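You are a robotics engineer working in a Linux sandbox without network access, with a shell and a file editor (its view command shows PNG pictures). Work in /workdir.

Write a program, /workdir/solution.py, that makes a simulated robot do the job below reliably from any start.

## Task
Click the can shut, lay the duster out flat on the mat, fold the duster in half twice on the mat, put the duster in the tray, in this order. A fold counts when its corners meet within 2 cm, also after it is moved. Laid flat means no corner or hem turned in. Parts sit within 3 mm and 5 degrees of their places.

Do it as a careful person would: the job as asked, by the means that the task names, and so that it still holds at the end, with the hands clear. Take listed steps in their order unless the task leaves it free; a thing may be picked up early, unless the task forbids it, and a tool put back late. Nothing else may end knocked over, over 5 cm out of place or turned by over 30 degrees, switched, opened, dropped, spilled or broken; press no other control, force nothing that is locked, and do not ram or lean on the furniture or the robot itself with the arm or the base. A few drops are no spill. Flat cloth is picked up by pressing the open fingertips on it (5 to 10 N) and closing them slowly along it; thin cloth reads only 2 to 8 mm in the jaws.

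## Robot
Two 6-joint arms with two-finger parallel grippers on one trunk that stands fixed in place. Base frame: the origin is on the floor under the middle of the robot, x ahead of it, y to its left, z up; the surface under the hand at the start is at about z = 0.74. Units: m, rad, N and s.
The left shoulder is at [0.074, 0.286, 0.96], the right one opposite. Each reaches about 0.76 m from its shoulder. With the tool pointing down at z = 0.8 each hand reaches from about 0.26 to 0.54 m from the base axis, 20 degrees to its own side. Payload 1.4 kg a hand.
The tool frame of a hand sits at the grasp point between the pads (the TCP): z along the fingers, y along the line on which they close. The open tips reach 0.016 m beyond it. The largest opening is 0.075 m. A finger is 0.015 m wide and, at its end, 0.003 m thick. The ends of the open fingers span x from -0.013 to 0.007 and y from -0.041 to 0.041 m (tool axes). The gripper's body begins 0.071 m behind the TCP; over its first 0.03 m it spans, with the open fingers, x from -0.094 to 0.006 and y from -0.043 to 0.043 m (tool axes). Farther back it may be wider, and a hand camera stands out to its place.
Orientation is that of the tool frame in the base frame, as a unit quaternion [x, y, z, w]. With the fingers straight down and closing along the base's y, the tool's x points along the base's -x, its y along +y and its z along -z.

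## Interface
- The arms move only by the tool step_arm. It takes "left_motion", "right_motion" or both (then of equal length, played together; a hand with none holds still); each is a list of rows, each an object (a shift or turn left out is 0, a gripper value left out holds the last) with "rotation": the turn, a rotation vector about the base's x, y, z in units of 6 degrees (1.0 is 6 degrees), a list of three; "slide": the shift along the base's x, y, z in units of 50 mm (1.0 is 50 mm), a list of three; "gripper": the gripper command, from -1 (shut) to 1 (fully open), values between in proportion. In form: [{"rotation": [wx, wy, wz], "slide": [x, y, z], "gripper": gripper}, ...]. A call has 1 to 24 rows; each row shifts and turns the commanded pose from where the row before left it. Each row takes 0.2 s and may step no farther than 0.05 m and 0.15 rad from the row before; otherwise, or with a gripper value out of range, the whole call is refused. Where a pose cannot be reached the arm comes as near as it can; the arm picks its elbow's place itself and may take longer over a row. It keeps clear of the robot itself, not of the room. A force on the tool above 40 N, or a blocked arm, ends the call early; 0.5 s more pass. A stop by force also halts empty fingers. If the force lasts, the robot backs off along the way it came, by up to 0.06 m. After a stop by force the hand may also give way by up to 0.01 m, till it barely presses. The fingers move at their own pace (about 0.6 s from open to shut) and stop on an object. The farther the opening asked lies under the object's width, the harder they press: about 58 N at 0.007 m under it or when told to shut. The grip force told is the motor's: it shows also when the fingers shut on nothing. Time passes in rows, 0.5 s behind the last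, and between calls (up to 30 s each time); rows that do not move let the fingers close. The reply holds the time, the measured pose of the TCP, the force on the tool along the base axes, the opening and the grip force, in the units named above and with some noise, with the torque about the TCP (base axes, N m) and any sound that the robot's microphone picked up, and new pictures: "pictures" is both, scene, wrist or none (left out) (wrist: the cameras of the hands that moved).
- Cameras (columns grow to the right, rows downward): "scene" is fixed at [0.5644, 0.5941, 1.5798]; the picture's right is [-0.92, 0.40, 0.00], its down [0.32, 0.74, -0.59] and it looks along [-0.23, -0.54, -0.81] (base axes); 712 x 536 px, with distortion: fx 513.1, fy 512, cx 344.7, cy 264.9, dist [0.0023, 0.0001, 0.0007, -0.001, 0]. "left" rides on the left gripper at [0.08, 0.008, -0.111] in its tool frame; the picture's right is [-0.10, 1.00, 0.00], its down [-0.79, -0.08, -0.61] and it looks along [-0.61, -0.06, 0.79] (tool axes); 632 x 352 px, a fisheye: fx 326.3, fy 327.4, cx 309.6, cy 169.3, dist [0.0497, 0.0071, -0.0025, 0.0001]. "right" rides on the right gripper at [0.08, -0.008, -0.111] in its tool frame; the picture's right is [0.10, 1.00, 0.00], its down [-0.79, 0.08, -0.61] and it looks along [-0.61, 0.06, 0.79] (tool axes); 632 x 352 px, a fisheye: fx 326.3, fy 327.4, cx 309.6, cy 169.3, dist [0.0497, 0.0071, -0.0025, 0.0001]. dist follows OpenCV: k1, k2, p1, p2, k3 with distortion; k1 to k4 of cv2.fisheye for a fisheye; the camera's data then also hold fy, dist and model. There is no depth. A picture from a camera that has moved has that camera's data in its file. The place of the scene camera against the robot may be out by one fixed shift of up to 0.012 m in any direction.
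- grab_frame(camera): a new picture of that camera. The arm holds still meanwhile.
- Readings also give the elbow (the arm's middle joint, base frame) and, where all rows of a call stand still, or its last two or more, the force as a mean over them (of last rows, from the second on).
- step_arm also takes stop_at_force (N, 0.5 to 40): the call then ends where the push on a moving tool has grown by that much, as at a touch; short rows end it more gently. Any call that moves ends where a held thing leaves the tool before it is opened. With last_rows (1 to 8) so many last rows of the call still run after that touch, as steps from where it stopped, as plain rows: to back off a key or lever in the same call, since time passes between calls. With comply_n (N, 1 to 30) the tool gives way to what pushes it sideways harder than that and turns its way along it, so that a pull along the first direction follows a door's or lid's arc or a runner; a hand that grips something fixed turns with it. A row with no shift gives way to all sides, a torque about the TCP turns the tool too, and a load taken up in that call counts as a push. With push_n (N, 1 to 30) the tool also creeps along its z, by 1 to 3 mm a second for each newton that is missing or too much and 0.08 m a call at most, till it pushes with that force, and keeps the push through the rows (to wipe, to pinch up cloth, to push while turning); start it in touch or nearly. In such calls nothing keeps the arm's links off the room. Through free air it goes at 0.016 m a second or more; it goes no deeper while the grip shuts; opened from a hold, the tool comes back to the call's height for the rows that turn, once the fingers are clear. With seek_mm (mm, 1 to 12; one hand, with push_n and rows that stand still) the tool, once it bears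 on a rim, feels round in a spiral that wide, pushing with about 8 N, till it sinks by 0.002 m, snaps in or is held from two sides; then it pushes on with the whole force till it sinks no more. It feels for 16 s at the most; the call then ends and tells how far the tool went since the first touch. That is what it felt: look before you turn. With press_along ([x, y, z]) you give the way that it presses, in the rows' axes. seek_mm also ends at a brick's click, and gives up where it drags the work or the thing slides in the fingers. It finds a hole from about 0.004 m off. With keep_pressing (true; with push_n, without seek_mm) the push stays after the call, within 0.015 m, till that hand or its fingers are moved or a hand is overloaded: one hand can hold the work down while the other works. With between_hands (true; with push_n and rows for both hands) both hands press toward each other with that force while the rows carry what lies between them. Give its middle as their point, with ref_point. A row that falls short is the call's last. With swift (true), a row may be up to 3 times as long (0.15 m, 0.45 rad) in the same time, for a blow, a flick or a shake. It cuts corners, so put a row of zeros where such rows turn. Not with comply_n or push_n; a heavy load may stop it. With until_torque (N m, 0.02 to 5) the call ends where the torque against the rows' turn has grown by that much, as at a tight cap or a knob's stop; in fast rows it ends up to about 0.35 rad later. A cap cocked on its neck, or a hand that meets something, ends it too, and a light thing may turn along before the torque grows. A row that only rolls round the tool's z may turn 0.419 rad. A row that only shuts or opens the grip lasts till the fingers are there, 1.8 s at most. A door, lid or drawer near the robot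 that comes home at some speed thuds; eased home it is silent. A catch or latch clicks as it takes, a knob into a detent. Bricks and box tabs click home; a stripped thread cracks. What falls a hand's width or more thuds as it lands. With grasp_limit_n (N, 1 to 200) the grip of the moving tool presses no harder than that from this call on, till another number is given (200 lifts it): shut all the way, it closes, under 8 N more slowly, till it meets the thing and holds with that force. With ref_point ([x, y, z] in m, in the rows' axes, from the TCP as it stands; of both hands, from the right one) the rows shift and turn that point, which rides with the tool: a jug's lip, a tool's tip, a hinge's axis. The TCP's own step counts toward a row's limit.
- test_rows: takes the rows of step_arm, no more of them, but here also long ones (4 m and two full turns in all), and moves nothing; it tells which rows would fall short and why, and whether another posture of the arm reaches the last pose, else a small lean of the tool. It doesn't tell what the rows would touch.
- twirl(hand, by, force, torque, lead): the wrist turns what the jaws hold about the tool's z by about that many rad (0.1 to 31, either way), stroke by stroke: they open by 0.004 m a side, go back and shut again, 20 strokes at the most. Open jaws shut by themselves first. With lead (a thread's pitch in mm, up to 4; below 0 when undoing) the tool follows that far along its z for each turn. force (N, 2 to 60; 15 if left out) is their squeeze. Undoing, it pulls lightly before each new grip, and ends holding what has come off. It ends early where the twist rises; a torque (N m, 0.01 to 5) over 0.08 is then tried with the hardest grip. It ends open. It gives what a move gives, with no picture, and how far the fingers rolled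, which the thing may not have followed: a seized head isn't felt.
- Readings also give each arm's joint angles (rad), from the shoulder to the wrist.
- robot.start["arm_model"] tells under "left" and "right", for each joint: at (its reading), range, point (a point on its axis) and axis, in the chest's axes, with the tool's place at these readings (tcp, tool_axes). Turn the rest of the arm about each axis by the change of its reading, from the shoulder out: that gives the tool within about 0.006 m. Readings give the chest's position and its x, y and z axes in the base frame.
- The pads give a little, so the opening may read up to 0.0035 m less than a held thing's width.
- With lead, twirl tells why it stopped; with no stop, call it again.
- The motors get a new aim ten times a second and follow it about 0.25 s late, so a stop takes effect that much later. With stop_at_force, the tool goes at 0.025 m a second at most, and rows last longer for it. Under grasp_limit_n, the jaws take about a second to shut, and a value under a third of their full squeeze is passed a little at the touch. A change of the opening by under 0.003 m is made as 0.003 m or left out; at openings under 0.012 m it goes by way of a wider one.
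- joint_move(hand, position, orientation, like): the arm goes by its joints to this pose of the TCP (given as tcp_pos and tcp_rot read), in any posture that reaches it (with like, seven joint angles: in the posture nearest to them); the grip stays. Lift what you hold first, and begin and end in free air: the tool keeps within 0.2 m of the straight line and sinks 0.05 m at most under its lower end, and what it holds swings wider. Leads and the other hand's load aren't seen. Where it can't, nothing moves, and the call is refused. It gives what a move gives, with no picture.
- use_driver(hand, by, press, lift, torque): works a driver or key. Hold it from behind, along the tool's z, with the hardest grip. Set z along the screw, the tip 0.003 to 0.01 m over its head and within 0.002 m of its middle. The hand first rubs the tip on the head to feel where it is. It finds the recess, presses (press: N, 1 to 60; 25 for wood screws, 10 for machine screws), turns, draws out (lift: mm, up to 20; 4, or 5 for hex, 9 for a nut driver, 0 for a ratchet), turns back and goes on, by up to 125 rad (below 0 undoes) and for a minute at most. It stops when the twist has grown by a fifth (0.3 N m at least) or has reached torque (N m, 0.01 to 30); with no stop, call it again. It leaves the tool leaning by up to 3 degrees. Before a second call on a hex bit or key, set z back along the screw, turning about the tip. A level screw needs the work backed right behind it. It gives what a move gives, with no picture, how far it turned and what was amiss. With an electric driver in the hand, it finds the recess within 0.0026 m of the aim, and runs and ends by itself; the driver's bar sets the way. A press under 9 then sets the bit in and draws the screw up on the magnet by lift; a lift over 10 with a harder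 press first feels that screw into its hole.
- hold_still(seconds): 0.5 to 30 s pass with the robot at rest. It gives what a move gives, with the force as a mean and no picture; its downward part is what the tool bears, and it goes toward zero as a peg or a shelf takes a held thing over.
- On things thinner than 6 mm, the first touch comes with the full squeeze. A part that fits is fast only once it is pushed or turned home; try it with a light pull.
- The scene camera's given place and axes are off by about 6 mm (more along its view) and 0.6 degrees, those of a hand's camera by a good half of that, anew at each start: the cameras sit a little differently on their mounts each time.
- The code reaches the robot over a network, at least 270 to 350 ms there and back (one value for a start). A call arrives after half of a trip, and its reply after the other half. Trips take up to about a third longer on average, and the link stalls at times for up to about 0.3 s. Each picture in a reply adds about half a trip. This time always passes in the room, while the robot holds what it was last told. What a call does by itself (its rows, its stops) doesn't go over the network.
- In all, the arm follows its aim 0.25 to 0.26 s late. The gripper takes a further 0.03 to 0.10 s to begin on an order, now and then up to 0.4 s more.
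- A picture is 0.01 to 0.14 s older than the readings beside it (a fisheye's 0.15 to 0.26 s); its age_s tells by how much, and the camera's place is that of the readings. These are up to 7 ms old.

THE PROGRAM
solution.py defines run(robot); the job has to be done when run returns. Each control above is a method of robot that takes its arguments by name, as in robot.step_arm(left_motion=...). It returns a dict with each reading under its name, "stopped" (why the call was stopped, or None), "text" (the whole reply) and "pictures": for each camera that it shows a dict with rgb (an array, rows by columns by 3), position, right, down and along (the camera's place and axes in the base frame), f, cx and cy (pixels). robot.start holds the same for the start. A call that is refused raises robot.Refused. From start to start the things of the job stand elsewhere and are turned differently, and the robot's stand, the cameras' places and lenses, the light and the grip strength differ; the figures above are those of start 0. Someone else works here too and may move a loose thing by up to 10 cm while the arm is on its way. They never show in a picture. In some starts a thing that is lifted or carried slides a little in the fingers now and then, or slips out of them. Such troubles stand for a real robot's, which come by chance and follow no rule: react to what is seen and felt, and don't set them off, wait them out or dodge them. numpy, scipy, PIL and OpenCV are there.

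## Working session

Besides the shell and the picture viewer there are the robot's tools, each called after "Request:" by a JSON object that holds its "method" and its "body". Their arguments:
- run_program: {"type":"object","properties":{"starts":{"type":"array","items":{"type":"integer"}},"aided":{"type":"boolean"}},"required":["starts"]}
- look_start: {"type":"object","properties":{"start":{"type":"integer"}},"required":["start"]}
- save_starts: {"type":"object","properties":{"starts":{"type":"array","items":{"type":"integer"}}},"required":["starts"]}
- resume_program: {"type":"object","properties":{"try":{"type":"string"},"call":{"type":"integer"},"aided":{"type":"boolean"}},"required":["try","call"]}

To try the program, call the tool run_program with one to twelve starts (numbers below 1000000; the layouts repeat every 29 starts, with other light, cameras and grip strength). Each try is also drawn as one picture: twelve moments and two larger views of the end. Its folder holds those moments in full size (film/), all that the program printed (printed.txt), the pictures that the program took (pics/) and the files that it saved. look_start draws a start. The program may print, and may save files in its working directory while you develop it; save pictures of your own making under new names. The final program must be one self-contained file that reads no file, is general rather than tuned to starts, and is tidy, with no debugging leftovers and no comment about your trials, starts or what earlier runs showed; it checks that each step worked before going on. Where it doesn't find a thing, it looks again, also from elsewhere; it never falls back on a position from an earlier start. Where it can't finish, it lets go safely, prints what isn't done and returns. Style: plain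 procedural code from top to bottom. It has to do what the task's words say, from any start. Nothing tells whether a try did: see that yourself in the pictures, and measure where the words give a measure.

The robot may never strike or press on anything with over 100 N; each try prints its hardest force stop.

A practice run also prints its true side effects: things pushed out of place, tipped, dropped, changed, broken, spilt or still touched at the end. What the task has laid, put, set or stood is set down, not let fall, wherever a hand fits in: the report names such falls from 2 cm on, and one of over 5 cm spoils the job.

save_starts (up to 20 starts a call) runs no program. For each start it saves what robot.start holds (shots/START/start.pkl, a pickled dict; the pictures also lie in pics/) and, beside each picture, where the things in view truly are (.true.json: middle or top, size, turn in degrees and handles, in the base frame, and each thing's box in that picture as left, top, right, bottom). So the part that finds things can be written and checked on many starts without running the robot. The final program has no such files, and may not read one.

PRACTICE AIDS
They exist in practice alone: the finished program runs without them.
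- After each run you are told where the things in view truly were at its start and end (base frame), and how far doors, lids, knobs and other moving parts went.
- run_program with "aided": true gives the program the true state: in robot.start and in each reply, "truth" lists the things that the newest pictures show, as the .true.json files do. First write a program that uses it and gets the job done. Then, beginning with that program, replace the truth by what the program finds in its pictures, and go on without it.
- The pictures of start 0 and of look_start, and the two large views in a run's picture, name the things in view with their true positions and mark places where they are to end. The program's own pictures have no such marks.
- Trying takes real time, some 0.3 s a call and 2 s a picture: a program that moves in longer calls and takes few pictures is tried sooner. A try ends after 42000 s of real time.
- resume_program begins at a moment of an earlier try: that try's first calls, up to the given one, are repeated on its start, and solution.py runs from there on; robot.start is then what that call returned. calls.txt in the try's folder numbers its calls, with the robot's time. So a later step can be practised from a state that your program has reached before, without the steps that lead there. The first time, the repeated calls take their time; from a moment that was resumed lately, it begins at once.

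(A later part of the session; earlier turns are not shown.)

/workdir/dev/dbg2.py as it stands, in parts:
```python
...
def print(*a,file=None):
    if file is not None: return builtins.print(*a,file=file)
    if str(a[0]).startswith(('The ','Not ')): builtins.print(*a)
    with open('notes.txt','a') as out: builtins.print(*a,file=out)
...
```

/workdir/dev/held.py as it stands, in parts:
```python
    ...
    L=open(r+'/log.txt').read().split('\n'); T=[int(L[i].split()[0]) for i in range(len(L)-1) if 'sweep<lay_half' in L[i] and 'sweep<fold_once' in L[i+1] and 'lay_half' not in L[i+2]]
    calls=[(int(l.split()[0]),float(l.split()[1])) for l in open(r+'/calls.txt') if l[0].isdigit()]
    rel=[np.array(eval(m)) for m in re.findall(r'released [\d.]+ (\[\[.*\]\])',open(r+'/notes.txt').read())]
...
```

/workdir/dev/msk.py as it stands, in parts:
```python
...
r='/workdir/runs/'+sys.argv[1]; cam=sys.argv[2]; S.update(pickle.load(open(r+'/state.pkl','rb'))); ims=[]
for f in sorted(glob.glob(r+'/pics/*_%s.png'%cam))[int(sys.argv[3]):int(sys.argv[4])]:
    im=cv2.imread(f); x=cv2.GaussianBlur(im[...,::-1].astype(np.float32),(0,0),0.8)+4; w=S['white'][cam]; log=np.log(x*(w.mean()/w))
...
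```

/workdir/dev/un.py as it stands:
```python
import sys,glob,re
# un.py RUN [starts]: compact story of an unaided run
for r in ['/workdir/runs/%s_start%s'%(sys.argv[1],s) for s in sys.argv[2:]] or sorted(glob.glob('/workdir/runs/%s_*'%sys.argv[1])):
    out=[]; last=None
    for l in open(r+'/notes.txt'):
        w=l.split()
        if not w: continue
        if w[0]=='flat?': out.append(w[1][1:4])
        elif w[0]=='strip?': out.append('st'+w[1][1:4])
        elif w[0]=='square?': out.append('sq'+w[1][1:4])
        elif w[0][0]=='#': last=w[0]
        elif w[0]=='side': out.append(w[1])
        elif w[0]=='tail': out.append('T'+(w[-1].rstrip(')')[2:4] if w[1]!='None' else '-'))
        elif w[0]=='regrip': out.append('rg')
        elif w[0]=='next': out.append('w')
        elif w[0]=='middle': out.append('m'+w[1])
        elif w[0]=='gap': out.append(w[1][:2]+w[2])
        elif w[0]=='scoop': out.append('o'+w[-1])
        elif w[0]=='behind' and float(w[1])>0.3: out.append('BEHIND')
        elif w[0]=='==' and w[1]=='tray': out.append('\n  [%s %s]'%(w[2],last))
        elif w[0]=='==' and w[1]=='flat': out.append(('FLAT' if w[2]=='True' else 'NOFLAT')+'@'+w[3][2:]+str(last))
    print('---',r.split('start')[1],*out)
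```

```bash
cd /workdir/dev; python3 un.py 181; for s in 312 313 314 315 316 317 318 319 320 321 322 323; do echo "--- $s"; grep -E 'square\?| gap|faces (o |MISS)|== (once|twice|stowed)' ../runs/181_start$s/notes.txt | tr '\n' '|' ; echo; done
```

```text
--- 312 
  [t=128 None] .21 T31 w .94 .94 FLAT@277#3 mr ml on1 sq.25 tw11 sq.25 o3.8 sq.23 tr10
--- 313 
  [t=90 None] .25 T28 w .93 s .93 s .96 .96 FLAT@287#5 mr ml on18 sq.25 tw14 sq.25 o3.2 sq.24 tr14
--- 314 
  [t=115 None] .22 T31 w .87 s .95 .95 FLAT@308#4 mr ml on6 sq.26 tw11 sq.26 o4.0 sq.24 tr10
--- 315 
  [t=99 None] .28 T29 w .88 s .92 s .93 .93 FLAT@300#5 mr ml on2 
  [t=570 #5] U0.44 U0.48 .43 T18 rg T32 w .88 s .86 s .90 s .88 N .92 s .95 .95 FLAT@1062#16 mr ml on7 sq.24 tw7 sq.24 o3.2 sq.23 tr7
--- 316 
  [t=116 None] .20 T31 w .90 s .93 s .91 s .94 .94 FLAT@326#6 mr ml on18 
  [t=580 #6] U0.49 .38 T16 rg rg T25 w .63 L .90 s .90 s .88 s .92 s .88 N .95 s .96 .96 FLAT@1280#18 mr mr ml on42 
  [t=1403 #18] U0.47 U0.50 .45 T23 rg rg T18 rg T24 w .40 rg T30 w .92 s .93 s .93 .93 FLAT@2105#27 mr mr ml on12 
  [t=2399 #27] U0.43 U0.43 .38 T21 rg T27 w .88 s .91 e1e3 .91 s .89 NO .83 e0e1 .83 s .84 NO .89 e2 .88 s .93 e1 .90 s .91 N .92 s .92 s .94 .94 FLAT@3275#47 mr mr mr
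--- 317 
  [t=119 None] .20 T31 w .85 s .90 s .95 .95 FLAT@302#5 mr ml on3 sq.25 tw10 sq.25 o4.2 sq.24 tr10
--- 318 
  [t=137 None] .24 T28 w .85 s .89 s .92 s .96 .96 FLAT@385#6 mr ml on1 sq.25 tw2 sq.25 o3.1 sq.23 tr6
--- 319 
  [t=128 None] .28 T32 w .95 .95 FLAT@276#3 mr ml on1 sq.26 tw10 sq.26 o3.6 sq.24 
  [t=490 #8] U0.24 .23 rg T24 rg T23 rg T26 w .75 L .87 s .92 s .92 s .94 .94 FLAT@1100#16 mr ml on14 sq.27 tw28 
  [t=1273 #18] U0.28 .27 T31 w .91 s .87 e1e2 .85 RO .91 e0e1e2 .88 s .90 e2 .90 NO .83 e3 .80 N .93 s .95 e3 .93 s .94 e3 .93 N .91 s .95 s .93 s .93 .93 FLAT@2127#40 mr ml on1 sq.25 tw32 
  [t=2306 #42] U0.25 .25 T27 w .72 N .88 s .93 s .94 e1e3 .92 s .93 NO .92 s .94 .94 FLAT@2739#54 mr mr mr 
  [t=2870 #54] .88 s .91 e1 .89 s .90 s .90 L .92 s .95 e2 .94 e2 .93 s .92 NO .81 e1 .80 N NOFLAT@3330#66
--- 320 
  [t=123 None] .24 T31 w .93 s .95 .95 FLAT@298#4 mr ml on5 sq.24 tw11 sq.24 o4.2 sq.25 tr16
--- 321 
  [t=122 None] .21 T34 w .93 s .91 s .95 .95 FLAT@331#5 mr ml on8 sq.25 tw13 sq.25 o4.0 sq.24 tr17
--- 322 
  [t=110 None] .21 T32 w .95 .95 FLAT@255#3 mr ml on1 sq.25 tw6 sq.25 o3.8 sq.25 
  [t=497 #8] U0.25 .25 rg T24 rg T31 w .95 s .95 .95 FLAT@854#13 mr mr ml on3 
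  [t=1174 #13] U0.49 .49 T25 w .43 T- rg T32 w .44 T17 rg rg T33 w .44 T15 rg T29 w .67 L .83 s .88 e0 .88 s .75 R .90 s .92 s .90 s .93 .93 FLAT@2384#29 mr mr mr 
  [t=2513 #29] .71 R .61 T29 w .83 s .80 N .91 s .93 e2 .91 s .91 e2 .90 NO .84 e3 .83 s .85 N .93 s .94 .94 FLAT@3161#44 mr mr ml on5 sq.26 tw32
--- 323 
  [t=101 None] .22 T34 w .93 s .93 s .96 .96 FLAT@301#5 mr ml on7 
  [t=595 #5] U0.41 U0.48 .45 T20 rg T27 w .73 R .91 s .93 s .92 s .92 s .92 N .94 s .94 .94 FLAT@1201#18 mr ml on1 
  [t=1467 #18] U0.47 .68 N .90 s .94 .94 FLAT@1645#24 mr ml on2 sq.24 tw18 sq.24 o3.5 sq.24 tr16
--- 312
 gap once 1 e0|== once t=372| faces o 2.4|square? 0.255 [0.155 0.153]| gap twice 11 e0|square? 0.256 [0.155 0.153]|== twice t=454|== stowed t=494|square? 0.234 [0.15  0.147]| gap tray 10 e0|
--- 313
 gap once 18 e0|== once t=377| faces o 2.5|square? 0.250 [0.156 0.163]| gap twice 14 e0|square? 0.251 [0.156 0.163]|== twice t=457|== stowed t=495|square? 0.249 [0.157 0.15 ]| gap tray 14 e0|
--- 314
 gap once 6 e0|== once t=406| faces o 2.4|square? 0.261 [0.153 0.158]| gap twice 11 e0|square? 0.262 [0.153 0.158]|== twice t=499|== stowed t=539|square? 0.248 [0.156 0.153]| gap tray 10 e0|
--- 315
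 gap once 2 e0|== once t=393| faces MISS o 0.0| faces MISS o 0.3| faces MISS o 0.0| gap once 7 e2|== once t=1156| faces o 2.2|square? 0.249 [0.155 0.155]| gap twice 7 e0|square? 0.249 [0.155 0.155]|== twice t=1235|== stowed t=1275|square? 0.237 [0.151 0.147]| gap tray 7 e0|
--- 316
 gap once 18 e0|== once t=422| gap once 42 e0| gap once 12 e21|== once t=2231| faces MISS o 0.0| faces MISS o 0.0| faces MISS o 0.0|
--- 317
 gap once 3 e4|== once t=392| faces o 2.2|square? 0.257 [0.157 0.152]| gap twice 10 e0|square? 0.257 [0.157 0.152]|== twice t=470|== stowed t=508|square? 0.244 [0.155 0.149]| gap tray 10 e0|
--- 318
 gap once 1 e0|== once t=478| faces o 2.4|square? 0.256 [0.152 0.156]| gap twice 2 e0|square? 0.256 [0.152 0.156]|== twice t=568|== stowed t=610|square? 0.236 [0.154 0.149]| gap tray 6 e0|
--- 319
 gap once 1 e0|== once t=364| faces o 2.3|square? 0.261 [0.155 0.162]| gap twice 10 e0|square? 0.262 [0.156 0.162]|== twice t=443|== stowed t=480|square? 0.242 [0.159 0.148]| gap once 14 e0|== once t=1191| faces o 2.5|square? 0.276 [0.165 0.162]| gap twice 28 e6| gap once 1 e0|== once t=2222| faces o 2.1|square? 0.251 [0.16  0.156]| gap twice 32 e119|
--- 320
 gap once 5 e0|== once t=388| faces o 2.6|square? 0.248 [0.153 0.152]| gap twice 11 e0|square? 0.248 [0.153 0.152]|== twice t=467|== stowed t=502|square? 0.250 [0.158 0.151]| gap tray 16 e0|
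--- 321
 gap once 8 e0|== once t=422| faces o 2.4|square? 0.252 [0.161 0.15 ]| gap twice 13 e0|square? 0.251 [0.161 0.15 ]|== twice t=505|== stowed t=546|square? 0.241 [0.153 0.15 ]| gap tray 17 e0|
--- 322
 gap once 1 e4|== once t=346| faces o 2.4|square? 0.258 [0.158 0.155]| gap twice 6 e0|square? 0.258 [0.158 0.155]|== twice t=448|== stowed t=487|square? 0.252 [0.162 0.15 ]| gap once 3 e0|== once t=997| faces MISS o 0.0| faces MISS o 0.0| gap once 5 e0|== once t=3284| faces o 2.1|square? 0.261 [0.159 0.154]| gap twice 32 e0|
--- 323
 gap once 7 e0|== once t=390| faces MISS o 0.0| faces MISS o 0.0| faces MISS o 0.0| gap once 1 e0|== once t=1293| faces MISS o 1.8| faces MISS o 1.8| gap once 2 e0|== once t=1742| faces o 2.2|square? 0.240 [0.151 0.155]| gap twice 18 e0|square? 0.241 [0.151 0.155]|== twice t=1820|== stowed t=1860|square? 0.241 [0.153 0.151]| gap tray 16 e0|
```

```bash
cd /workdir/dev; cat see.py; python3 uv.py 181 tray; cp ../tmp/a.png ../tmp/b.png; python3 uv.py 181 twice
```

```text
# ---------------------------------------------------------------- seeing the duster

HEM = 0.297
STEP = 0.002


def covered(view):
    """The pixels that the robot itself fills."""
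    log = view["log"]
    grey = tidy((np.ptp(log, axis=2) < 0.22) & (log.max(2) < 4.3), 5).astype(np.uint8)
    if view["name"] == "scene":
        return grey

    def hull(pixels):
        return cv2.fillConvexPoly(np.zeros_like(grey), cv2.convexHull(pixels.reshape(-1, 2).astype(np.int32)), 1)

    other = project(view, hand_points(*pose(OTHER[view["name"]]), OPEN))
    own = project(view, hand_points(*to_true(view["name"], view["pivot"], view["tool"]), view["opening"]))[:30].reshape(5, 2, 3, 2)
    mask = grey & cv2.dilate(hull(other), np.ones((31, 31), np.uint8)) | hull(own[:, 0]) | hull(own[:, 1]) | hull(own[4])
    return cv2.dilate(mask, np.ones((9, 9), np.uint8))


def duster_borders(view, centre, half, level=0.003):
    """The outlines of the duster's visible parts, largest first: points anticlockwise in even steps, and which are not hidden."""
    cell = 0.0015 if half > 0.2 else 0.001
    grid, log, seen = overhead(view, centre, half, level, cell)
    hidden = ~seen | (overhead(dict(view, log=covered(view)), centre, half, level, cell)[1] > 0)
    hidden[[0, -1]] = hidden[:, [0, -1]] = True
    hidden = cv2.dilate(hidden.astype(np.uint8), np.ones((5, 5), np.uint8)) > 0
    borders = []
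    for part in blobs(tidy(colour(log, "yellow") & seen), 0.0005 / cell ** 2):
        columns, rows = max(cv2.findContours(part.astype(np.uint8), cv2.RETR_EXTERNAL, cv2.CHAIN_APPROX_NONE)[0], key=len)[:, 0].T
        points = sum(np.roll(grid[rows, columns], k, axis=0) for k in (-1, 0, 1)) / 3
        walked = np.r_[0, np.cumsum(np.linalg.norm(np.diff(points, axis=0), axis=1))]
        picks = np.searchsorted(walked, np.arange(0, walked[-1], STEP))
        if cv2.contourArea(points.astype(np.float32), True) < 0:
            picks = picks[::-1]
        borders.append((points[picks], ~hidden[rows, columns][picks]))
    return borders


def duster_border(view, centre, half, level=0.003):
    return (duster_borders(view, centre, half, level) or [(np.zeros((0, 2)), np.zeros(0, bool))])[0]


def hem_from(border, sure, start, way):
    """The straight stretch of outline that leaves a point: a point on it, its direction and its length."""
    found = border[start], unit(border[(start + 10 * way) % len(border)] - border[start]), 0.0
    for reach in (0.025, 0.04, 0.06, 0.08, 0.12, 0.16, 0.2, 0.25):
        picks = (start + way * np.arange(4, int(reach / STEP))) % len(border)
        middle = border[picks].mean(0)
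        along, across = np.linalg.svd(border[picks] - middle, full_matrices=False)[2]
        if not sure[picks].all() or np.abs((border[picks] - middle) @ across).max() > 0.002 + 0.025 * reach:
            break
        found = (middle, along * np.sign(along @ found[1]), reach) if reach < 0.1 else found[:2] + (reach,)
    return found


def corners_of(border, sure):
    """The outline's tips. Ways and hems are the directions and straight lengths to the right and left, seen from outside."""
    ahead, behind = np.roll(border, -10, axis=0) - border, np.roll(border, 10, axis=0) - border
    angles = np.degrees(np.arctan2(behind[:, 1], behind[:, 0]) - np.arctan2(ahead[:, 1], ahead[:, 0])) % 360
    sharpest = np.min([np.roll(angles, k) for k in range(-7, 8)], axis=0) if len(border) else angles
    corners = []
    for i in np.nonzero((angles == sharpest) & (angles < 140) & sure)[0]:
        (a, right, hem_a), (b, left, hem_b) = hem_from(border, sure, i, 1), hem_from(border, sure, i, -1)
        angle, tip = (heading(left) - heading(right)) % 360, border[i]
        if 60 < angle < 120 and min(hem_a, hem_b) > 0:
            tip = a + right * np.linalg.solve(np.c_[right, -left], b - a)[0]
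        blunt = np.linalg.norm(border - tip, axis=1).min()
        corners.append({"tip": tip, "point": border[i], "angle": angle, "inward": heading(right) + angle / 2, "ways": (right, left),
                        "hems": (hem_a, hem_b), "blunt": blunt, "clean": abs(angle - 90) < 15 and min(hem_a, hem_b) > 0.03 and blunt < 0.008})
    return corners


def corners_in(view, centre, half, level=0.003):
    return [corner for part in duster_borders(view, centre, half, level) for corner in corners_of(*part)]


def area_of(border):
    """An outline's area as a share of the whole duster's."""
    return cv2.contourArea(border.astype(np.float32)) / HEM ** 2 if len(border) else 0.0


def corner_at(border, sure, point, inward):
    """The corner at a point of an outline; where the outline is round, a blunt one stands in."""
    near = [c for c in corners_of(border, sure) if length(c["point"] - point) < 0.012 and abs(wrap(c["inward"] - inward)) < 50]
    blunt = {"tip": point, "point": point, "angle": 180, "inward": inward, "ways": (direction(inward - 45), direction(inward + 45)),
             "hems": (0, 0), "blunt": 0.02, "clean": False}
    return min(near, key=lambda c: length(c["point"] - point), default=blunt)


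def outermost(parts, outward, centre=(0, 0), reach=np.inf):
    """The visible corner that stands out farthest in a direction, within reach of a point, or None."""
    found = []
    for border, sure in parts:
        points = border[sure & (np.linalg.norm(border - centre, axis=1) < reach)]
        if len(points):
            found.append(corner_at(border, sure, points[np.argmax(points @ direction(outward))], outward + 180))
    return max(found, key=lambda c: c["point"] @ direction(outward), default=None)


def four_corners(border, face=0.0):
    """The outline's corners toward near right, far right, far left and near left, and the sides that end at them."""
    if not len(border):
        return None, np.zeros(4)
    four = [outermost([(border, np.ones(len(border), bool))], face + outward) for outward in (-135, -45, 45, 135)]
    return four, np.array([length(four[k]["tip"] - four[k - 1]["tip"]) for k in range(4)])


def beyond_mat(border):
    """How far an outline reaches over the mat's edge."""
    x, y, turn, a, b = S["mat"]
    return float((np.abs((border - [x, y]) @ rot([0, 0, turn])[:2, :2]) - [a, b]).max())


def layer_gap(view, near, inward, level):
    """At a folded corner: the tip that all layers' hems frame, and how far apart the layers' own tips lie. Edges show as fine shadows."""
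    grid, log, seen = overhead(view, near + 0.03 * direction(inward), 0.075, level, 0.0005)
    hems, lost = np.array([direction(inward - 45), direction(inward + 45)]), 0.04
    cloth = blobs(tidy(colour(log, "yellow") & seen), 8000)
    if not cloth:
        return near, lost
    shade = cv2.GaussianBlur(log[..., :2].mean(2), (0, 0), 1.3)
    slope = np.dstack([cv2.Sobel(shade, -1, 0, 1), cv2.Sobel(shade, -1, 1, 0)])
    slope /= np.median(np.linalg.norm(slope[cloth[0]], axis=1)) + 1e-6
    steep = np.linalg.norm(slope, axis=2)
    plain = cloth[0] & ~np.any(blobs((steep > 2.4) & (np.abs(slope @ direction(inward)) > 0.3 * steep), 70), axis=0)
    top = blobs(cv2.distanceTransform(plain.astype(np.uint8), cv2.DIST_L2, 5) > 10, 1000)

    def tip_of(mask, reach):
        inside = grid[mask] @ hems.T
        return inside[inside.sum(1) < inside.sum(1).min() + reach].min(0) @ hems

    tip = tip_of(cloth[0], 0.03)
    depth = (grid - tip) @ hems.T
    inner = (cv2.erode(cloth[0].astype(np.uint8), np.ones((21, 21), np.uint8)) > 0) & (depth.min(2) > 0.026) & (depth.sum(2) < 0.1)
    flap = (np.abs(slope[inner] @ direction(inward)) > 3.5).sum()
    DBG[:] = grid, log, top and top[0], ~plain, flap, [] #dbg
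    if not top or flap > 200:
        return tip, lost
    tips = [tip_of(top[0], 0.008) - 0.011 * direction(inward)]
    for k, short in enumerate(hems @ (tips[0] - tip)):
        if short > 0.007:
            tips.append(tip_of(cloth[0] & (depth[..., k] < short - 0.004), 0.004))
    DBG[5] = tips #dbg
    return tip, max(length(a - b) for a in tips for b in tips + [tip])
```

View /workdir/tmp/b.png

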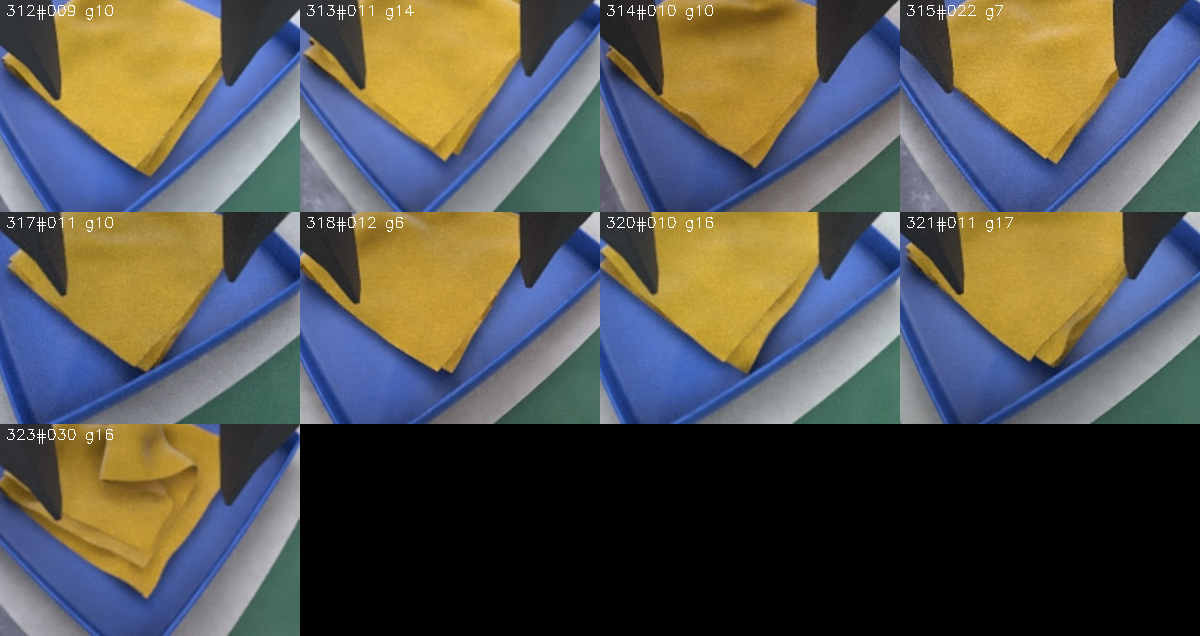

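View /workdir/tmp/a.png

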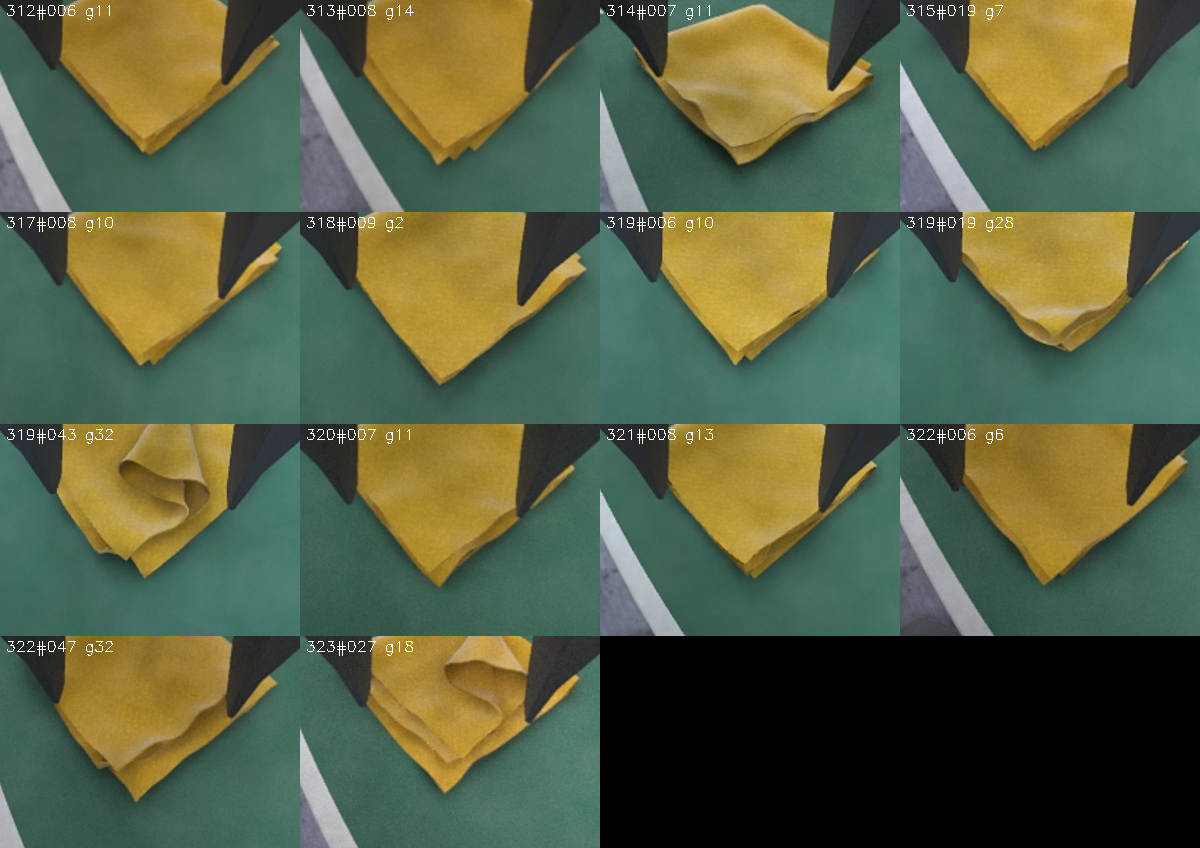

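```bash
cd /workdir/dev; for s in 312 313 314 315 316 317 318 319 320 321 322 323; do echo "--- $s"; awk '/== once/{f=1} /== (twice|tray)/{if(f){exit}} f' ../runs/181_start$s/notes.txt | grep -E 'faces|#' | tr '\n' '|'; echo; done; for s in 315 316 323 312; do echo "--- $s"; grep -E 'take_faces' ../runs/181_start$s/log.txt | head -14; done; ls ../runs/181_start315 | head -50; ls ../runs/181_start315/pics | wc -l
```

```text
--- 312
 faces over 16/3| faces over 1/6| faces o 2.4| faces behind 0.00/1.00|#5 t=445|#7 t=454|
--- 313
 faces over 13/6| faces over 1/2| faces o 2.5| faces behind 0.00/1.00|#7 t=448|#9 t=457|
--- 314
 faces over 15/2| faces over -0/4| faces o 2.4| faces behind 0.00/1.00|#6 t=485|#8 t=499|
--- 315
 faces over 16/4| faces over 0/6| faces MISS o 0.0| faces over 5/6| faces over -2/8| faces MISS o 0.3| faces over 6/8| faces over -2/11| faces MISS o 0.0| faces over 6/11|
--- 316
 faces over 9/2| faces over 5/11| faces over 11/0| faces over 11/0| faces over 11/0| faces over 11/0| faces over 11/0|
--- 317
 faces over 15/1| faces over -0/2| faces o 2.2| faces behind 0.00/1.00|#7 t=462|#9 t=470|
--- 318
 faces over 18/2| faces over -1/2| faces o 2.4| faces behind 0.00/1.00|#8 t=554|#10 t=568|
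--- 319
 faces over 18/7| faces over -0/8| faces o 2.3| faces behind 0.00/1.00|#5 t=435|#7 t=443|
--- 320
 faces over 12/4| faces over -2/6| faces o 2.6| faces behind 0.00/1.00|#6 t=458|#8 t=467|
--- 321
 faces over 18/5| faces over -1/8| faces o 2.4| faces behind 0.00/1.00|#7 t=496|#9 t=505|
--- 322
 faces over 11/-2| faces over 6/10| faces over 3/14| faces o 2.4| faces behind 0.00/1.00|#5 t=440|#7 t=448|
--- 323
 faces over 13/3| faces over -1/5| faces MISS o 0.0| faces over 5/5| faces over -4/4| faces MISS o 0.0| faces over 6/4| faces over -5/2| faces MISS o 0.0| faces over 6/2|
--- 315
426 travel<take_faces l [335 322  51] d[1 7 4] y-0 p13 r-58.0 f[ 1 -1  2] o44.0  
428 take_faces<fold_again l [335 323  32] d[1 6 2] y-1 p14 r-57.8 f[ 0 -1  1] o44.0  
429 settle<take_faces l [337 330  31] d[-1  6  0] y-1 p14 r-57.8 f[-1 -2  1] o44.0  
430 settle<take_faces l [335 329  29] d[-1  6  0] y-0 p13 r-58.4 f[-1 -3  1] o44.0  
432 take_faces<fold_again l [332 303  24] d[2 7 5] y2 p12 r-58.4 f[ 1  3 -2] o44.0  
434 take_faces<fold_again l [339 316  34] d[-1  5  4] y1 p12 r-58.3 f[ 0 -2 -1] o15.7  
435 settle<take_faces l [333 313  32] d[2 7 5] y1 p12 r-58.4 f[ 1  2 -3] o15.7  
437 settle<take_faces l [335 315  33] d[2 7 5] y0 p13 r-57.9 f[ 1  2 -2] o15.7  
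438 shut<take_faces l [335 316  33] d[2 7 5] y0 p13 r-57.8 f[0 1 0] o0.0  
440 release<take_faces l [336 316  33] d[2 7 5] y0 p13 r-57.8 f[ 0  0 -1] o44.2  
441 release<take_faces l [317 363  65] d[-6  5  2] y-1 p14 r-57.9 f[ 0 -1 -1] o44.2  
474 travel<take_faces l [333 321  53] d[3 8 2] y-1 p13 r-57.9 f[ 0 -2  1] o44.0  
476 take_faces<fold_again l [333 321  33] d[4 9 0] y-1 p13 r-58.0 f[ 0 -1  2] o44.0  
477 settle<take_faces l [341 333  30] d[-1  5  0] y-1 p14 r-57.6 f[-1 -2  1] o44.0  
--- 316
2263 travel<take_faces l [333 427  56] d[ 5  0 -1] y1 p12 r-58.3 f[0 0 0] o43.7  
2265 take_faces<fold_again l [333 427  36] d[ 5  0 -2] y1 p13 r-58.2 f[ 0 -1  1] o43.7  
2266 settle<take_faces l [339 429  30] d[ 3 -1 -3] y-0 p13 r-57.7 f[-2 -2  1] o43.7  
2268 take_faces<fold_again l [337 401  28] d[ 5  1 -1] y1 p12 r-58.1 f[ 1  3 -2] o43.7  
2270 take_faces<fold_again l [342 416  35] d[ 0 -2 -2] y-1 p14 r-57.4 f[-1 -4  2] o16.0  
2271 settle<take_faces l [337 412  33] d[ 1 -1 -2] y0 p13 r-58.4 f[0 0 1] o16.0  
2272 shut<take_faces l [336 411  33] d[ 2  0 -2] y0 p13 r-58.6 f[0 1 2] o0.0  
2274 release<take_faces l [335 411  33] d[ 3  0 -3] y0 p12 r-58.8 f[ 0 -1  1] o43.7  
2275 release<take_faces l [315 461  59] d[-2 -3  0] y0 p13 r-57.9 f[-2 -4  1] o43.7  
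2308 travel<take_faces l [335 427  54] d[3 0 1] y1 p12 r-58.3 f[0 0 2] o43.7  
2310 take_faces<fold_again l [335 427  34] d[4 1 0] y1 p12 r-58.4 f[-1 -3  2] o43.7  
2311 settle<take_faces l [342 430  29] d[ 1 -1  0] y-1 p14 r-57.3 f[-1 -1  1] o43.7  
2312 settle<take_faces l [337 426  29] d[3 0 1] y1 p13 r-58.2 f[-1  0  0] o43.7  
2314 take_faces<fold_again l [337 400  28] d[3 1 2] y1 p12 r-58.7 f[ 1  2 -2] o43.7  
--- 323
424 travel<take_faces l [344 326  52] d[ 3 -2  2] y1 p13 r-57.7 f[0 1 2] o44.0  
425 take_faces<fold_again l [341 325  34] d[ 6 -1  0] y2 p12 r-58.2 f[-1 -2  1] o44.0  
426 settle<take_faces l [350 326  31] d[ 4 -3 -2] y-1 p13 r-58.0 f[-3 -2  2] o44.0  
428 settle<take_faces l [351 326  31] d[ 1 -5 -3] y0 p13 r-58.1 f[0 1 2] o44.0  
429 settle<take_faces l [350 326  30] d[-1 -6 -3] y-1 p14 r-57.6 f[1 0 4] o43.7  
431 take_faces<fold_again l [347 295  32] d[ 2 -2 -5] y-1 p13 r-59.3 f[0 4 0] o44.0  
433 take_faces<fold_again l [349 310  31] d[ 0 -2 -3] y-2 p14 r-58.0 f[ 0 -3  1] o16.0  
434 settle<take_faces l [345 308  30] d[3 0 0] y2 p12 r-58.3 f[ 1  1 -1] o16.0  
435 settle<take_faces l [350 312  33] d[ 1 -2  1] y-0 p13 r-57.6 f[ 0  0 -2] o16.0  
437 settle<take_faces l [344 308  32] d[ 4 -1  2] y1 p12 r-58.0 f[ 2  1 -3] o16.0  
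438 shut<take_faces l [342 307  31] d[6 0 3] y1 p12 r-58.0 f[ 2  1 -2] o0.0  
440 release<take_faces l [342 306  32] d[7 1 1] y0 p12 r-58.6 f[ 0  0 -1] o44.5  
442 release<take_faces l [325 358  60] d[-2 -4  2] y-0 p13 r-58.1 f[ 0  0 -3] o44.5  
474 travel<take_faces l [347 326  54] d[ 5 -2  1] y1 p12 r-57.9 f[0 1 2] o44.0  
--- 312
406 travel<take_faces l [346 329  54] d[3 3 1] y1 p12 r-57.7 f[0 0 1] o44.0  
408 take_faces<fold_again l [345 328  32] d[5 5 1] y2 p12 r-58.1 f[ 0 -1  1] o44.0  
409 settle<take_faces l [356 337  30] d[-2  0  1] y-2 p14 r-57.2 f[-2 -2  1] o44.0  
411 settle<take_faces l [346 329  29] d[3 4 1] y1 p12 r-58.7 f[ 0 -1  1] o44.0  
412 settle<take_faces l [353 335  29] d[0 1 2] y-0 p13 r-57.8 f[ 0 -1  0] o44.0  
414 take_faces<fold_again l [349 308  28] d[3 3 3] y1 p13 r-58.0 f[ 1  2 -2] o44.0  
416 take_faces<fold_again l [352 318  35] d[1 3 1] y-0 p13 r-58.0 f[ 0  0 -2] o15.9  
417 settle<take_faces l [347 316  32] d[3 5 2] y0 p13 r-58.2 f[1 1 1] o15.9  
418 settle<take_faces l [354 321  35] d[-1  2  0] y-1 p14 r-57.6 f[-1 -2  1] o15.9  
420 settle<take_faces l [346 315  33] d[3 5 0] y2 p12 r-58.6 f[0 0 1] o15.9  
421 shut<take_faces l [346 314  34] d[ 3  6 -1] y2 p12 r-59.1 f[0 0 1] o2.4  
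calls.txt
film
film.png
log.txt
notes.txt
pics
printed.txt
s001_truly_t=101.jpg
s002_truly_t=251.jpg
s003_truly_t=275.jpg
s004_truly_t=300.jpg
s005_truly_t=300.jpg
s007_truly_t=573.jpg
s008_truly_t=598.jpg
s009_truly_t=666.jpg
s010_truly_t=888.jpg
s011_truly_t=912.jpg
s012_truly_t=934.jpg
s013_truly_t=958.jpg
s014_truly_t=1039.jpg
s015_truly_t=1062.jpg
s016_truly_t=1062.jpg
s018_truly.jpg
s020_truly.jpg
s021_truly.jpg
settle.txt
solution.py
state.pkl
w006_once.jpg
w017_once.jpg
w019_twice.jpg
w022_tray.jpg
178
```

```bash
cd /workdir/dev; cat tray.py; cat sh.py wg.py
```

```text
# ---------------------------------------------------------------- the tray

def wall_grip(tray, wall, along, flip, lean):
    """The hand's pose on one of the tray's walls."""
    middle, turn = tray
    xy = middle + (TRAY_SIDE / 2 - 0.003) * direction(turn + wall) + along * direction(turn + wall + 90)
    return above(xy, 0.013), tool(turn + wall + flip, lean)


def slide_tray(tray, goal):
    """Slide the tray by one wall; gives the hand's poses at the start and the end, or None."""
    hand = "left"
    goal = goal[0], tray[1] + wrap(goal[1] - tray[1], 90)

    def cost(choice):
        poses = [wall_grip(place, *choice) for place in (tray, goal)]
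        return (abs(choice[1]) * 10 + abs(choice[3]) / 20 + 30 * max(0, 0.3 - min(margin(hand, *p) for p in poses))
                + sum(abs(wrap(heading(-R[:, 0]) - heading(p - shoulder(hand)))) / 180 for p, R in poses))

    choice = min(((wall, along, flip, lean) for wall in (0, 90, 180, 270) for along in (-0.06, 0, 0.06)
                  for flip in (-90, 90) for lean in (0, 10, 20)), key=cost)
    p, R = wall_grip(tray, *choice)
    travel({hand: (p + 0.035 * UP, R)}, widths={hand: 0.045})
    settle({hand: (p + 0.03 * UP, R)}, 0.004)
    if not (shift([hand], -0.028 * UP, 0.005, stop_at_force=8) and settle({hand: (p, R)}, 0.003)):
        return None
    grip([hand], [0], grasp_limit_n=25)
    if not 0.0015 < opening(hand) < 0.012:
        return None
    before, off = pose(hand), aim(hand)[0] - pose(hand)[0]
    rows = int(max(length(goal[0] - tray[0]) / 0.015, abs(goal[1] - tray[1]) / 4)) + 1
    path = [wall_grip((tray[0] + t * (goal[0] - tray[0]), tray[1] + t * (goal[1] - tray[1])), *choice) for t in np.arange(1, rows + 1) / rows]
    play({hand: [(q + off * UP, Q) for q, Q in path] + [None] * 2})
    settle({hand: path[-1]}, 0.004, 1)
    return before, pose(hand)


def move_tray(goal, tolerance):
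    """Bring the tray to a place, looking after each slide. The place that it came from is kept."""
    slid = None
    for attempt in range(5):
        tray = search_tray()
        if tray is None:
            park()
            continue
        if slid and "tray_home" not in S:
            (p0, R0), (p1, R1) = slid
            back = R0 @ R1.T
            S["tray_home"] = p0[:2] + back[:2, :2] @ (tray[0] - p1[:2]), tray[1] + heading(back[:, 0])
        S["tray"], place = tray, goal(tray)
        if length(place[0] - tray[0]) < tolerance and abs(wrap(place[1] - tray[1], 90)) < 6:
            return True
        if attempt < 4:
            slid = slide_tray(tray, place)
            grip(["left"], [0.045] * 2, grasp_limit_n=200)
            shift(["left"], 0.06 * UP, 0.02)
            park()
    return False


def clear_mat():
    """Slide the tray off the mat, to its left."""
    x, y, turn, _, half = S["mat"]
    return move_tray(lambda tray: (np.array([0.385, y + half + 0.142]), np.degrees(turn)), 0.012)
import sys,glob,cv2,numpy as np,os,re
# sh.py cols run regex [starts...] : the saved overhead shots
cols=int(sys.argv[1]); W=1260//cols; ims=[]
for r in ['/workdir/runs/%s_start%s'%(sys.argv[2],s) for s in sys.argv[4:]] or sorted(glob.glob('/workdir/runs/%s_*'%sys.argv[2]),key=lambda r:(int(r.split('start')[1]),r)):
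    for f in sorted(glob.glob(r+'/s*.jpg')):
        b=os.path.basename(f)[1:-4]
        if re.search(sys.argv[3],b):
            im=cv2.resize(cv2.imread(f),(W,W),interpolation=cv2.INTER_AREA); t=r.split('start')[1]+':'+b.lstrip('0')
            cv2.putText(im,t,(2,11),0,.4,(0,0,0),3); cv2.putText(im,t,(2,11),0,.4,(255,255,255),1); ims.append(im)
print(len(ims))
while len(ims)%cols: ims.append(0*ims[0])
cv2.imwrite('/workdir/tmp/a.png',np.vstack([np.hstack(ims[i:i+cols]) for i in range(0,len(ims),cols)]))
import sys,glob,re,cv2,numpy as np
# wg.py RUN regex nth cols [starts]: wrist pictures
ims=[]; cols=int(sys.argv[4]); W=1520//cols
for r in ['/workdir/runs/%s_start%s'%(sys.argv[1],s) for s in sys.argv[5:]] or sorted(glob.glob('/workdir/runs/%s_*'%sys.argv[1]),key=lambda r:(int(r.split('start')[1]),r)):
    fs=[f for f in sorted(glob.glob(r+'/w*.jpg')) if re.search(sys.argv[2],f.split('/')[-1])]
    for f in eval('fs[%s]'%sys.argv[3]):
        im=cv2.resize(cv2.imread(f)[40:,100:530],(W,W*312//430),interpolation=cv2.INTER_AREA); cv2.putText(im,r.split('start')[1]+f.split('/')[-1][4:-4],(4,16),0,0.55,(0,0,255),2); ims.append(im)
while len(ims)%cols: ims.append(ims[0]*0)
cv2.imwrite('/workdir/tmp/a.png',np.vstack([np.hstack(ims[i:i+cols]) for i in range(0,len(ims),cols)]))
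```

```bash
cd /workdir/runs/181_start315; ls pics | head -5; ls pics | tail -3; head -c 1500 calls.txt; echo; awk '{print}' calls.txt | sed -n '170,230p' | cut -c1-120; cat pics/$(ls pics | grep json | head -3 | tail -1) | head -c 800; ls film
```

```text
000_left.json
000_left.png
000_right.json
000_right.png
000_scene.json
635_scene.png
646_scene.json
646_scene.png
1 2.9 s step_arm
2 3.3 s grab_frame
3 6.4 s step_arm
4 9.3 s step_arm
5 12.9 s step_arm
6 15.8 s step_arm
7 20.1 s step_arm
8 20.4 s grab_frame
9 21.4 s grab_frame
10 22.4 s grab_frame
11 25.6 s step_arm
12 28.4 s step_arm
13 30.2 s step_arm
14 32.1 s step_arm
15 33.5 s step_arm
16 35.6 s step_arm
17 38.4 s step_arm
18 41.3 s step_arm
19 42.6 s step_arm
20 43.8 s step_arm
21 45.1 s step_arm
22 46.4 s step_arm
23 53.1 s step_arm
24 54.6 s step_arm
25 56.5 s step_arm
26 58.5 s step_arm
27 59.8 s step_arm
28 62.2 s step_arm
29 64.7 s step_arm
30 67.2 s step_arm
31 70.1 s step_arm
32 71.9 s step_arm
33 75.2 s step_arm
34 75.5 s grab_frame
35 79.7 s step_arm
36 81.0 s step_arm
37 83.4 s step_arm
38 84.6 s step_arm
39 88.2 s step_arm
40 91.3 s step_arm
41 92.5 s step_arm
42 94.2 s step_arm
43 95.9 s step_arm
44 98.7 s step_arm
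45 99.1 s grab_frame
46 101.2 s step_arm
47 101.5 s grab_frame
48 105.2 s step_arm
49 108.3 s step_arm
50 110.9 s step_arm
51 112.8 s step_arm
52 114.7 s step_arm
53 116.7 s step_arm
54 118.0 s step_arm
55 119.2 s step_arm
56 120.9 s step_arm
57 122.2 s step_arm
58 123.4 s step_arm
59 125.3 s step_arm
60 126.6 s step_arm
61 127.8 s step_arm
62 129.7 s step_arm
63 131.1 s step_arm
64 132.4 s step_arm
65 134.3 s step_arm
66 136.2 s step_arm
67 138.4 s step_arm
68 141.8 s step_arm
69 144.6 s step_arm
70 146.0 s step_arm
71 147.9 s step_arm
72 151.2 s step_arm
73 155.7 s step_arm
74 158.6 s step_arm
75 159.9 s step_arm
76 161.2 s step_arm
77 162.8 s step_arm
78 1
170 372.0 s step_arm
171 373.7 s step_arm
172 375.7 s step_arm
173 377.2 s step_arm
174 378.9 s step_arm
175 383.8 s step_arm
176 388.1 s step_arm
177 392.6 s step_arm
178 396.1 s step_arm
179 401.1 s step_arm
180 402.4 s step_arm
181 405.3 s step_arm
182 407.4 s step_arm
183 409.2 s step_arm
184 410.5 s step_arm
185 411.8 s step_arm
186 412.9 s step_arm
187 414.5 s step_arm
188 418.8 s step_arm
189 422.0 s step_arm
190 426.1 s step_arm
191 427.8 s step_arm
192 429.1 s step_arm
193 430.4 s step_arm
194 432.2 s step_arm
195 434.1 s step_arm
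196 435.4 s step_arm
197 436.6 s step_arm
198 437.9 s step_arm
199 439.8 s step_arm
200 441.4 s step_arm
201 444.9 s step_arm
202 449.9 s step_arm
203 451.2 s step_arm
204 454.1 s step_arm
205 455.5 s step_arm
206 457.0 s step_arm
207 458.5 s step_arm
208 459.7 s step_arm
209 460.8 s step_arm
210 462.5 s step_arm
211 466.9 s step_arm
212 470.1 s step_arm
213 474.3 s step_arm
214 476.0 s step_arm
215 477.2 s step_arm
216 478.5 s step_arm
217 479.8 s step_arm
218 481.8 s step_arm
219 483.6 s step_arm
220 484.9 s step_arm
221 486.1 s step_arm
222 487.4 s step_arm
223 488.7 s step_arm
224 490.5 s step_arm
225 492.2 s step_arm
226 495.9 s step_arm
227 500.9 s step_arm
228 502.1 s step_arm
229 505.0 s step_arm
230 506.7 s step_arm
{"position": [0.7161, 0.6965, 1.4253], "right": [-0.8652, 0.5014, 0.0], "down": [0.3402, 0.5872, -0.7345], "along": [-0.3682, -0.6355, -0.6786], "f": 528.0, "cx": 344.7, "cy": 264.9, "fy": 526.9, "dist": [0.0023, 0.0001, 0.0007, -0.001, 0], "model": "radial", "age_s": 0.108}00_0s.png
01_59s.png
02_121s.png
03_275s.png
04_441s.png
05_573s.png
06_733s.png
07_912s.png
08_1039s.png
09_1182s.png
10_1237s.png
11_1311s.png
```

```bash
cd /workdir/dev; cat > tv.py <<'E'
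import sys,glob,cv2,numpy as np
# tv.py RUN cam cols start:t0:t1 ... : the program's own pictures in a time window
cols=int(sys.argv[3]); W=1580//cols; ims=[]
for spec in sys.argv[4:]:
    s,t0,t1=spec.split(':'); r='/workdir/runs/%s_start%s'%(sys.argv[1],s)
    T={int(l.split()[0]):float(l.split()[1]) for l in open(r+'/calls.txt')}
    for f in sorted(glob.glob(r+'/pics/*_%s.png'%sys.argv[2]),key=lambda f:int(f.split('/')[-1].split('_')[0])):
        n=int(f.split('/')[-1].split('_')[0]); t=T.get(n,0)
        if float(t0)<=t<=float(t1):
            im=cv2.imread(f)
            if sys.argv[2]!='scene': im=im[::-1,::-1]
            im=cv2.resize(im,(W,W*im.shape[0]//im.shape[1]),interpolation=cv2.INTER_AREA); cv2.putText(im,'%s c%d t%.0f'%(s,n,t),(4,16),0,0.55,(0,0,255),2); ims.append(im)
print(len(ims))
while len(ims)%cols: ims.append(ims[0]*0)
cv2.imwrite('/workdir/tmp/a.png',np.vstack([np.hstack(ims[i:i+cols]) for i in range(0,len(ims),cols)]))
E
python3 tv.py 181 left 4 315:393:472 316:422:520 323:390:472 312:372:405
```

```text
10
```

View /workdir/tmp/a.png

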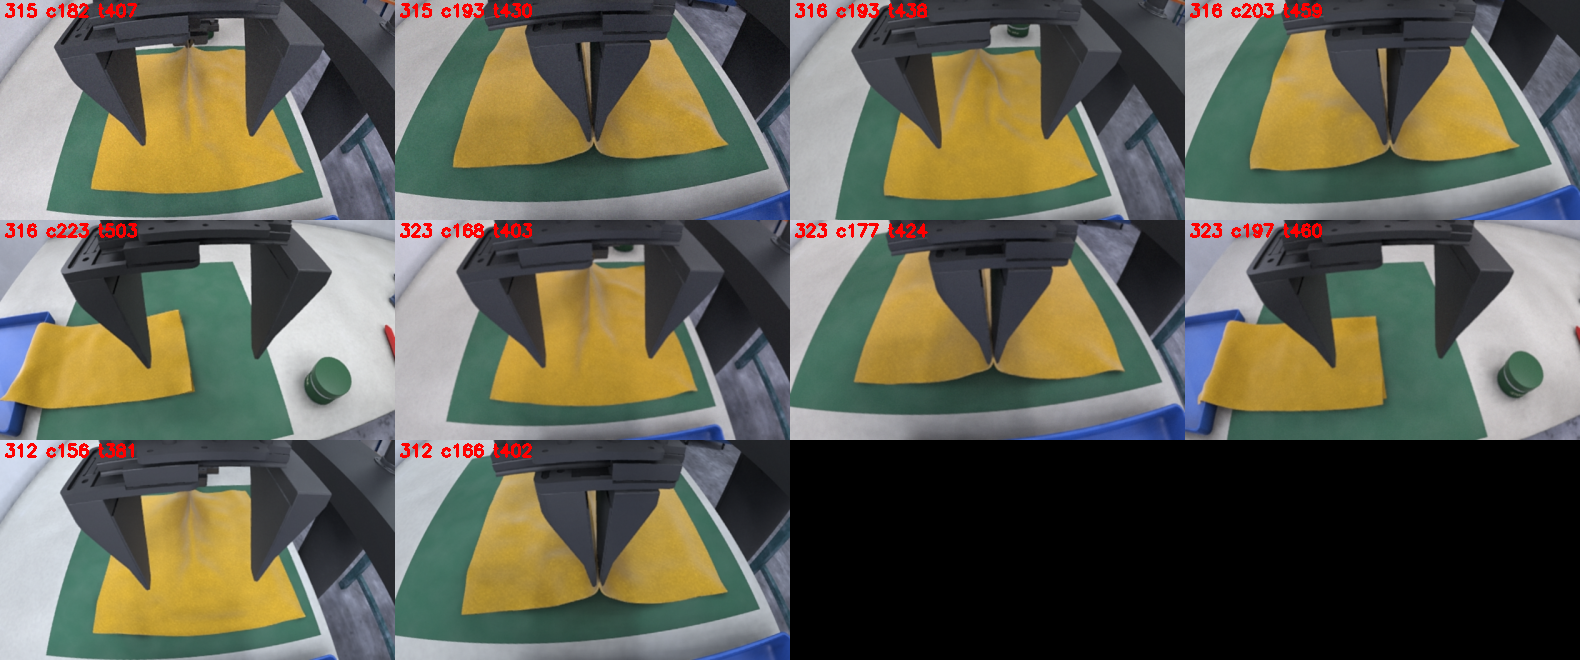

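```bash
cd /workdir/dev; sed -i 's/t=T.get(n,0)/t=n/' tv.py; python3 tv.py 181 left 4 315:200:275 316:220:290 323:195:262 312:170:205
```

```text
25
```

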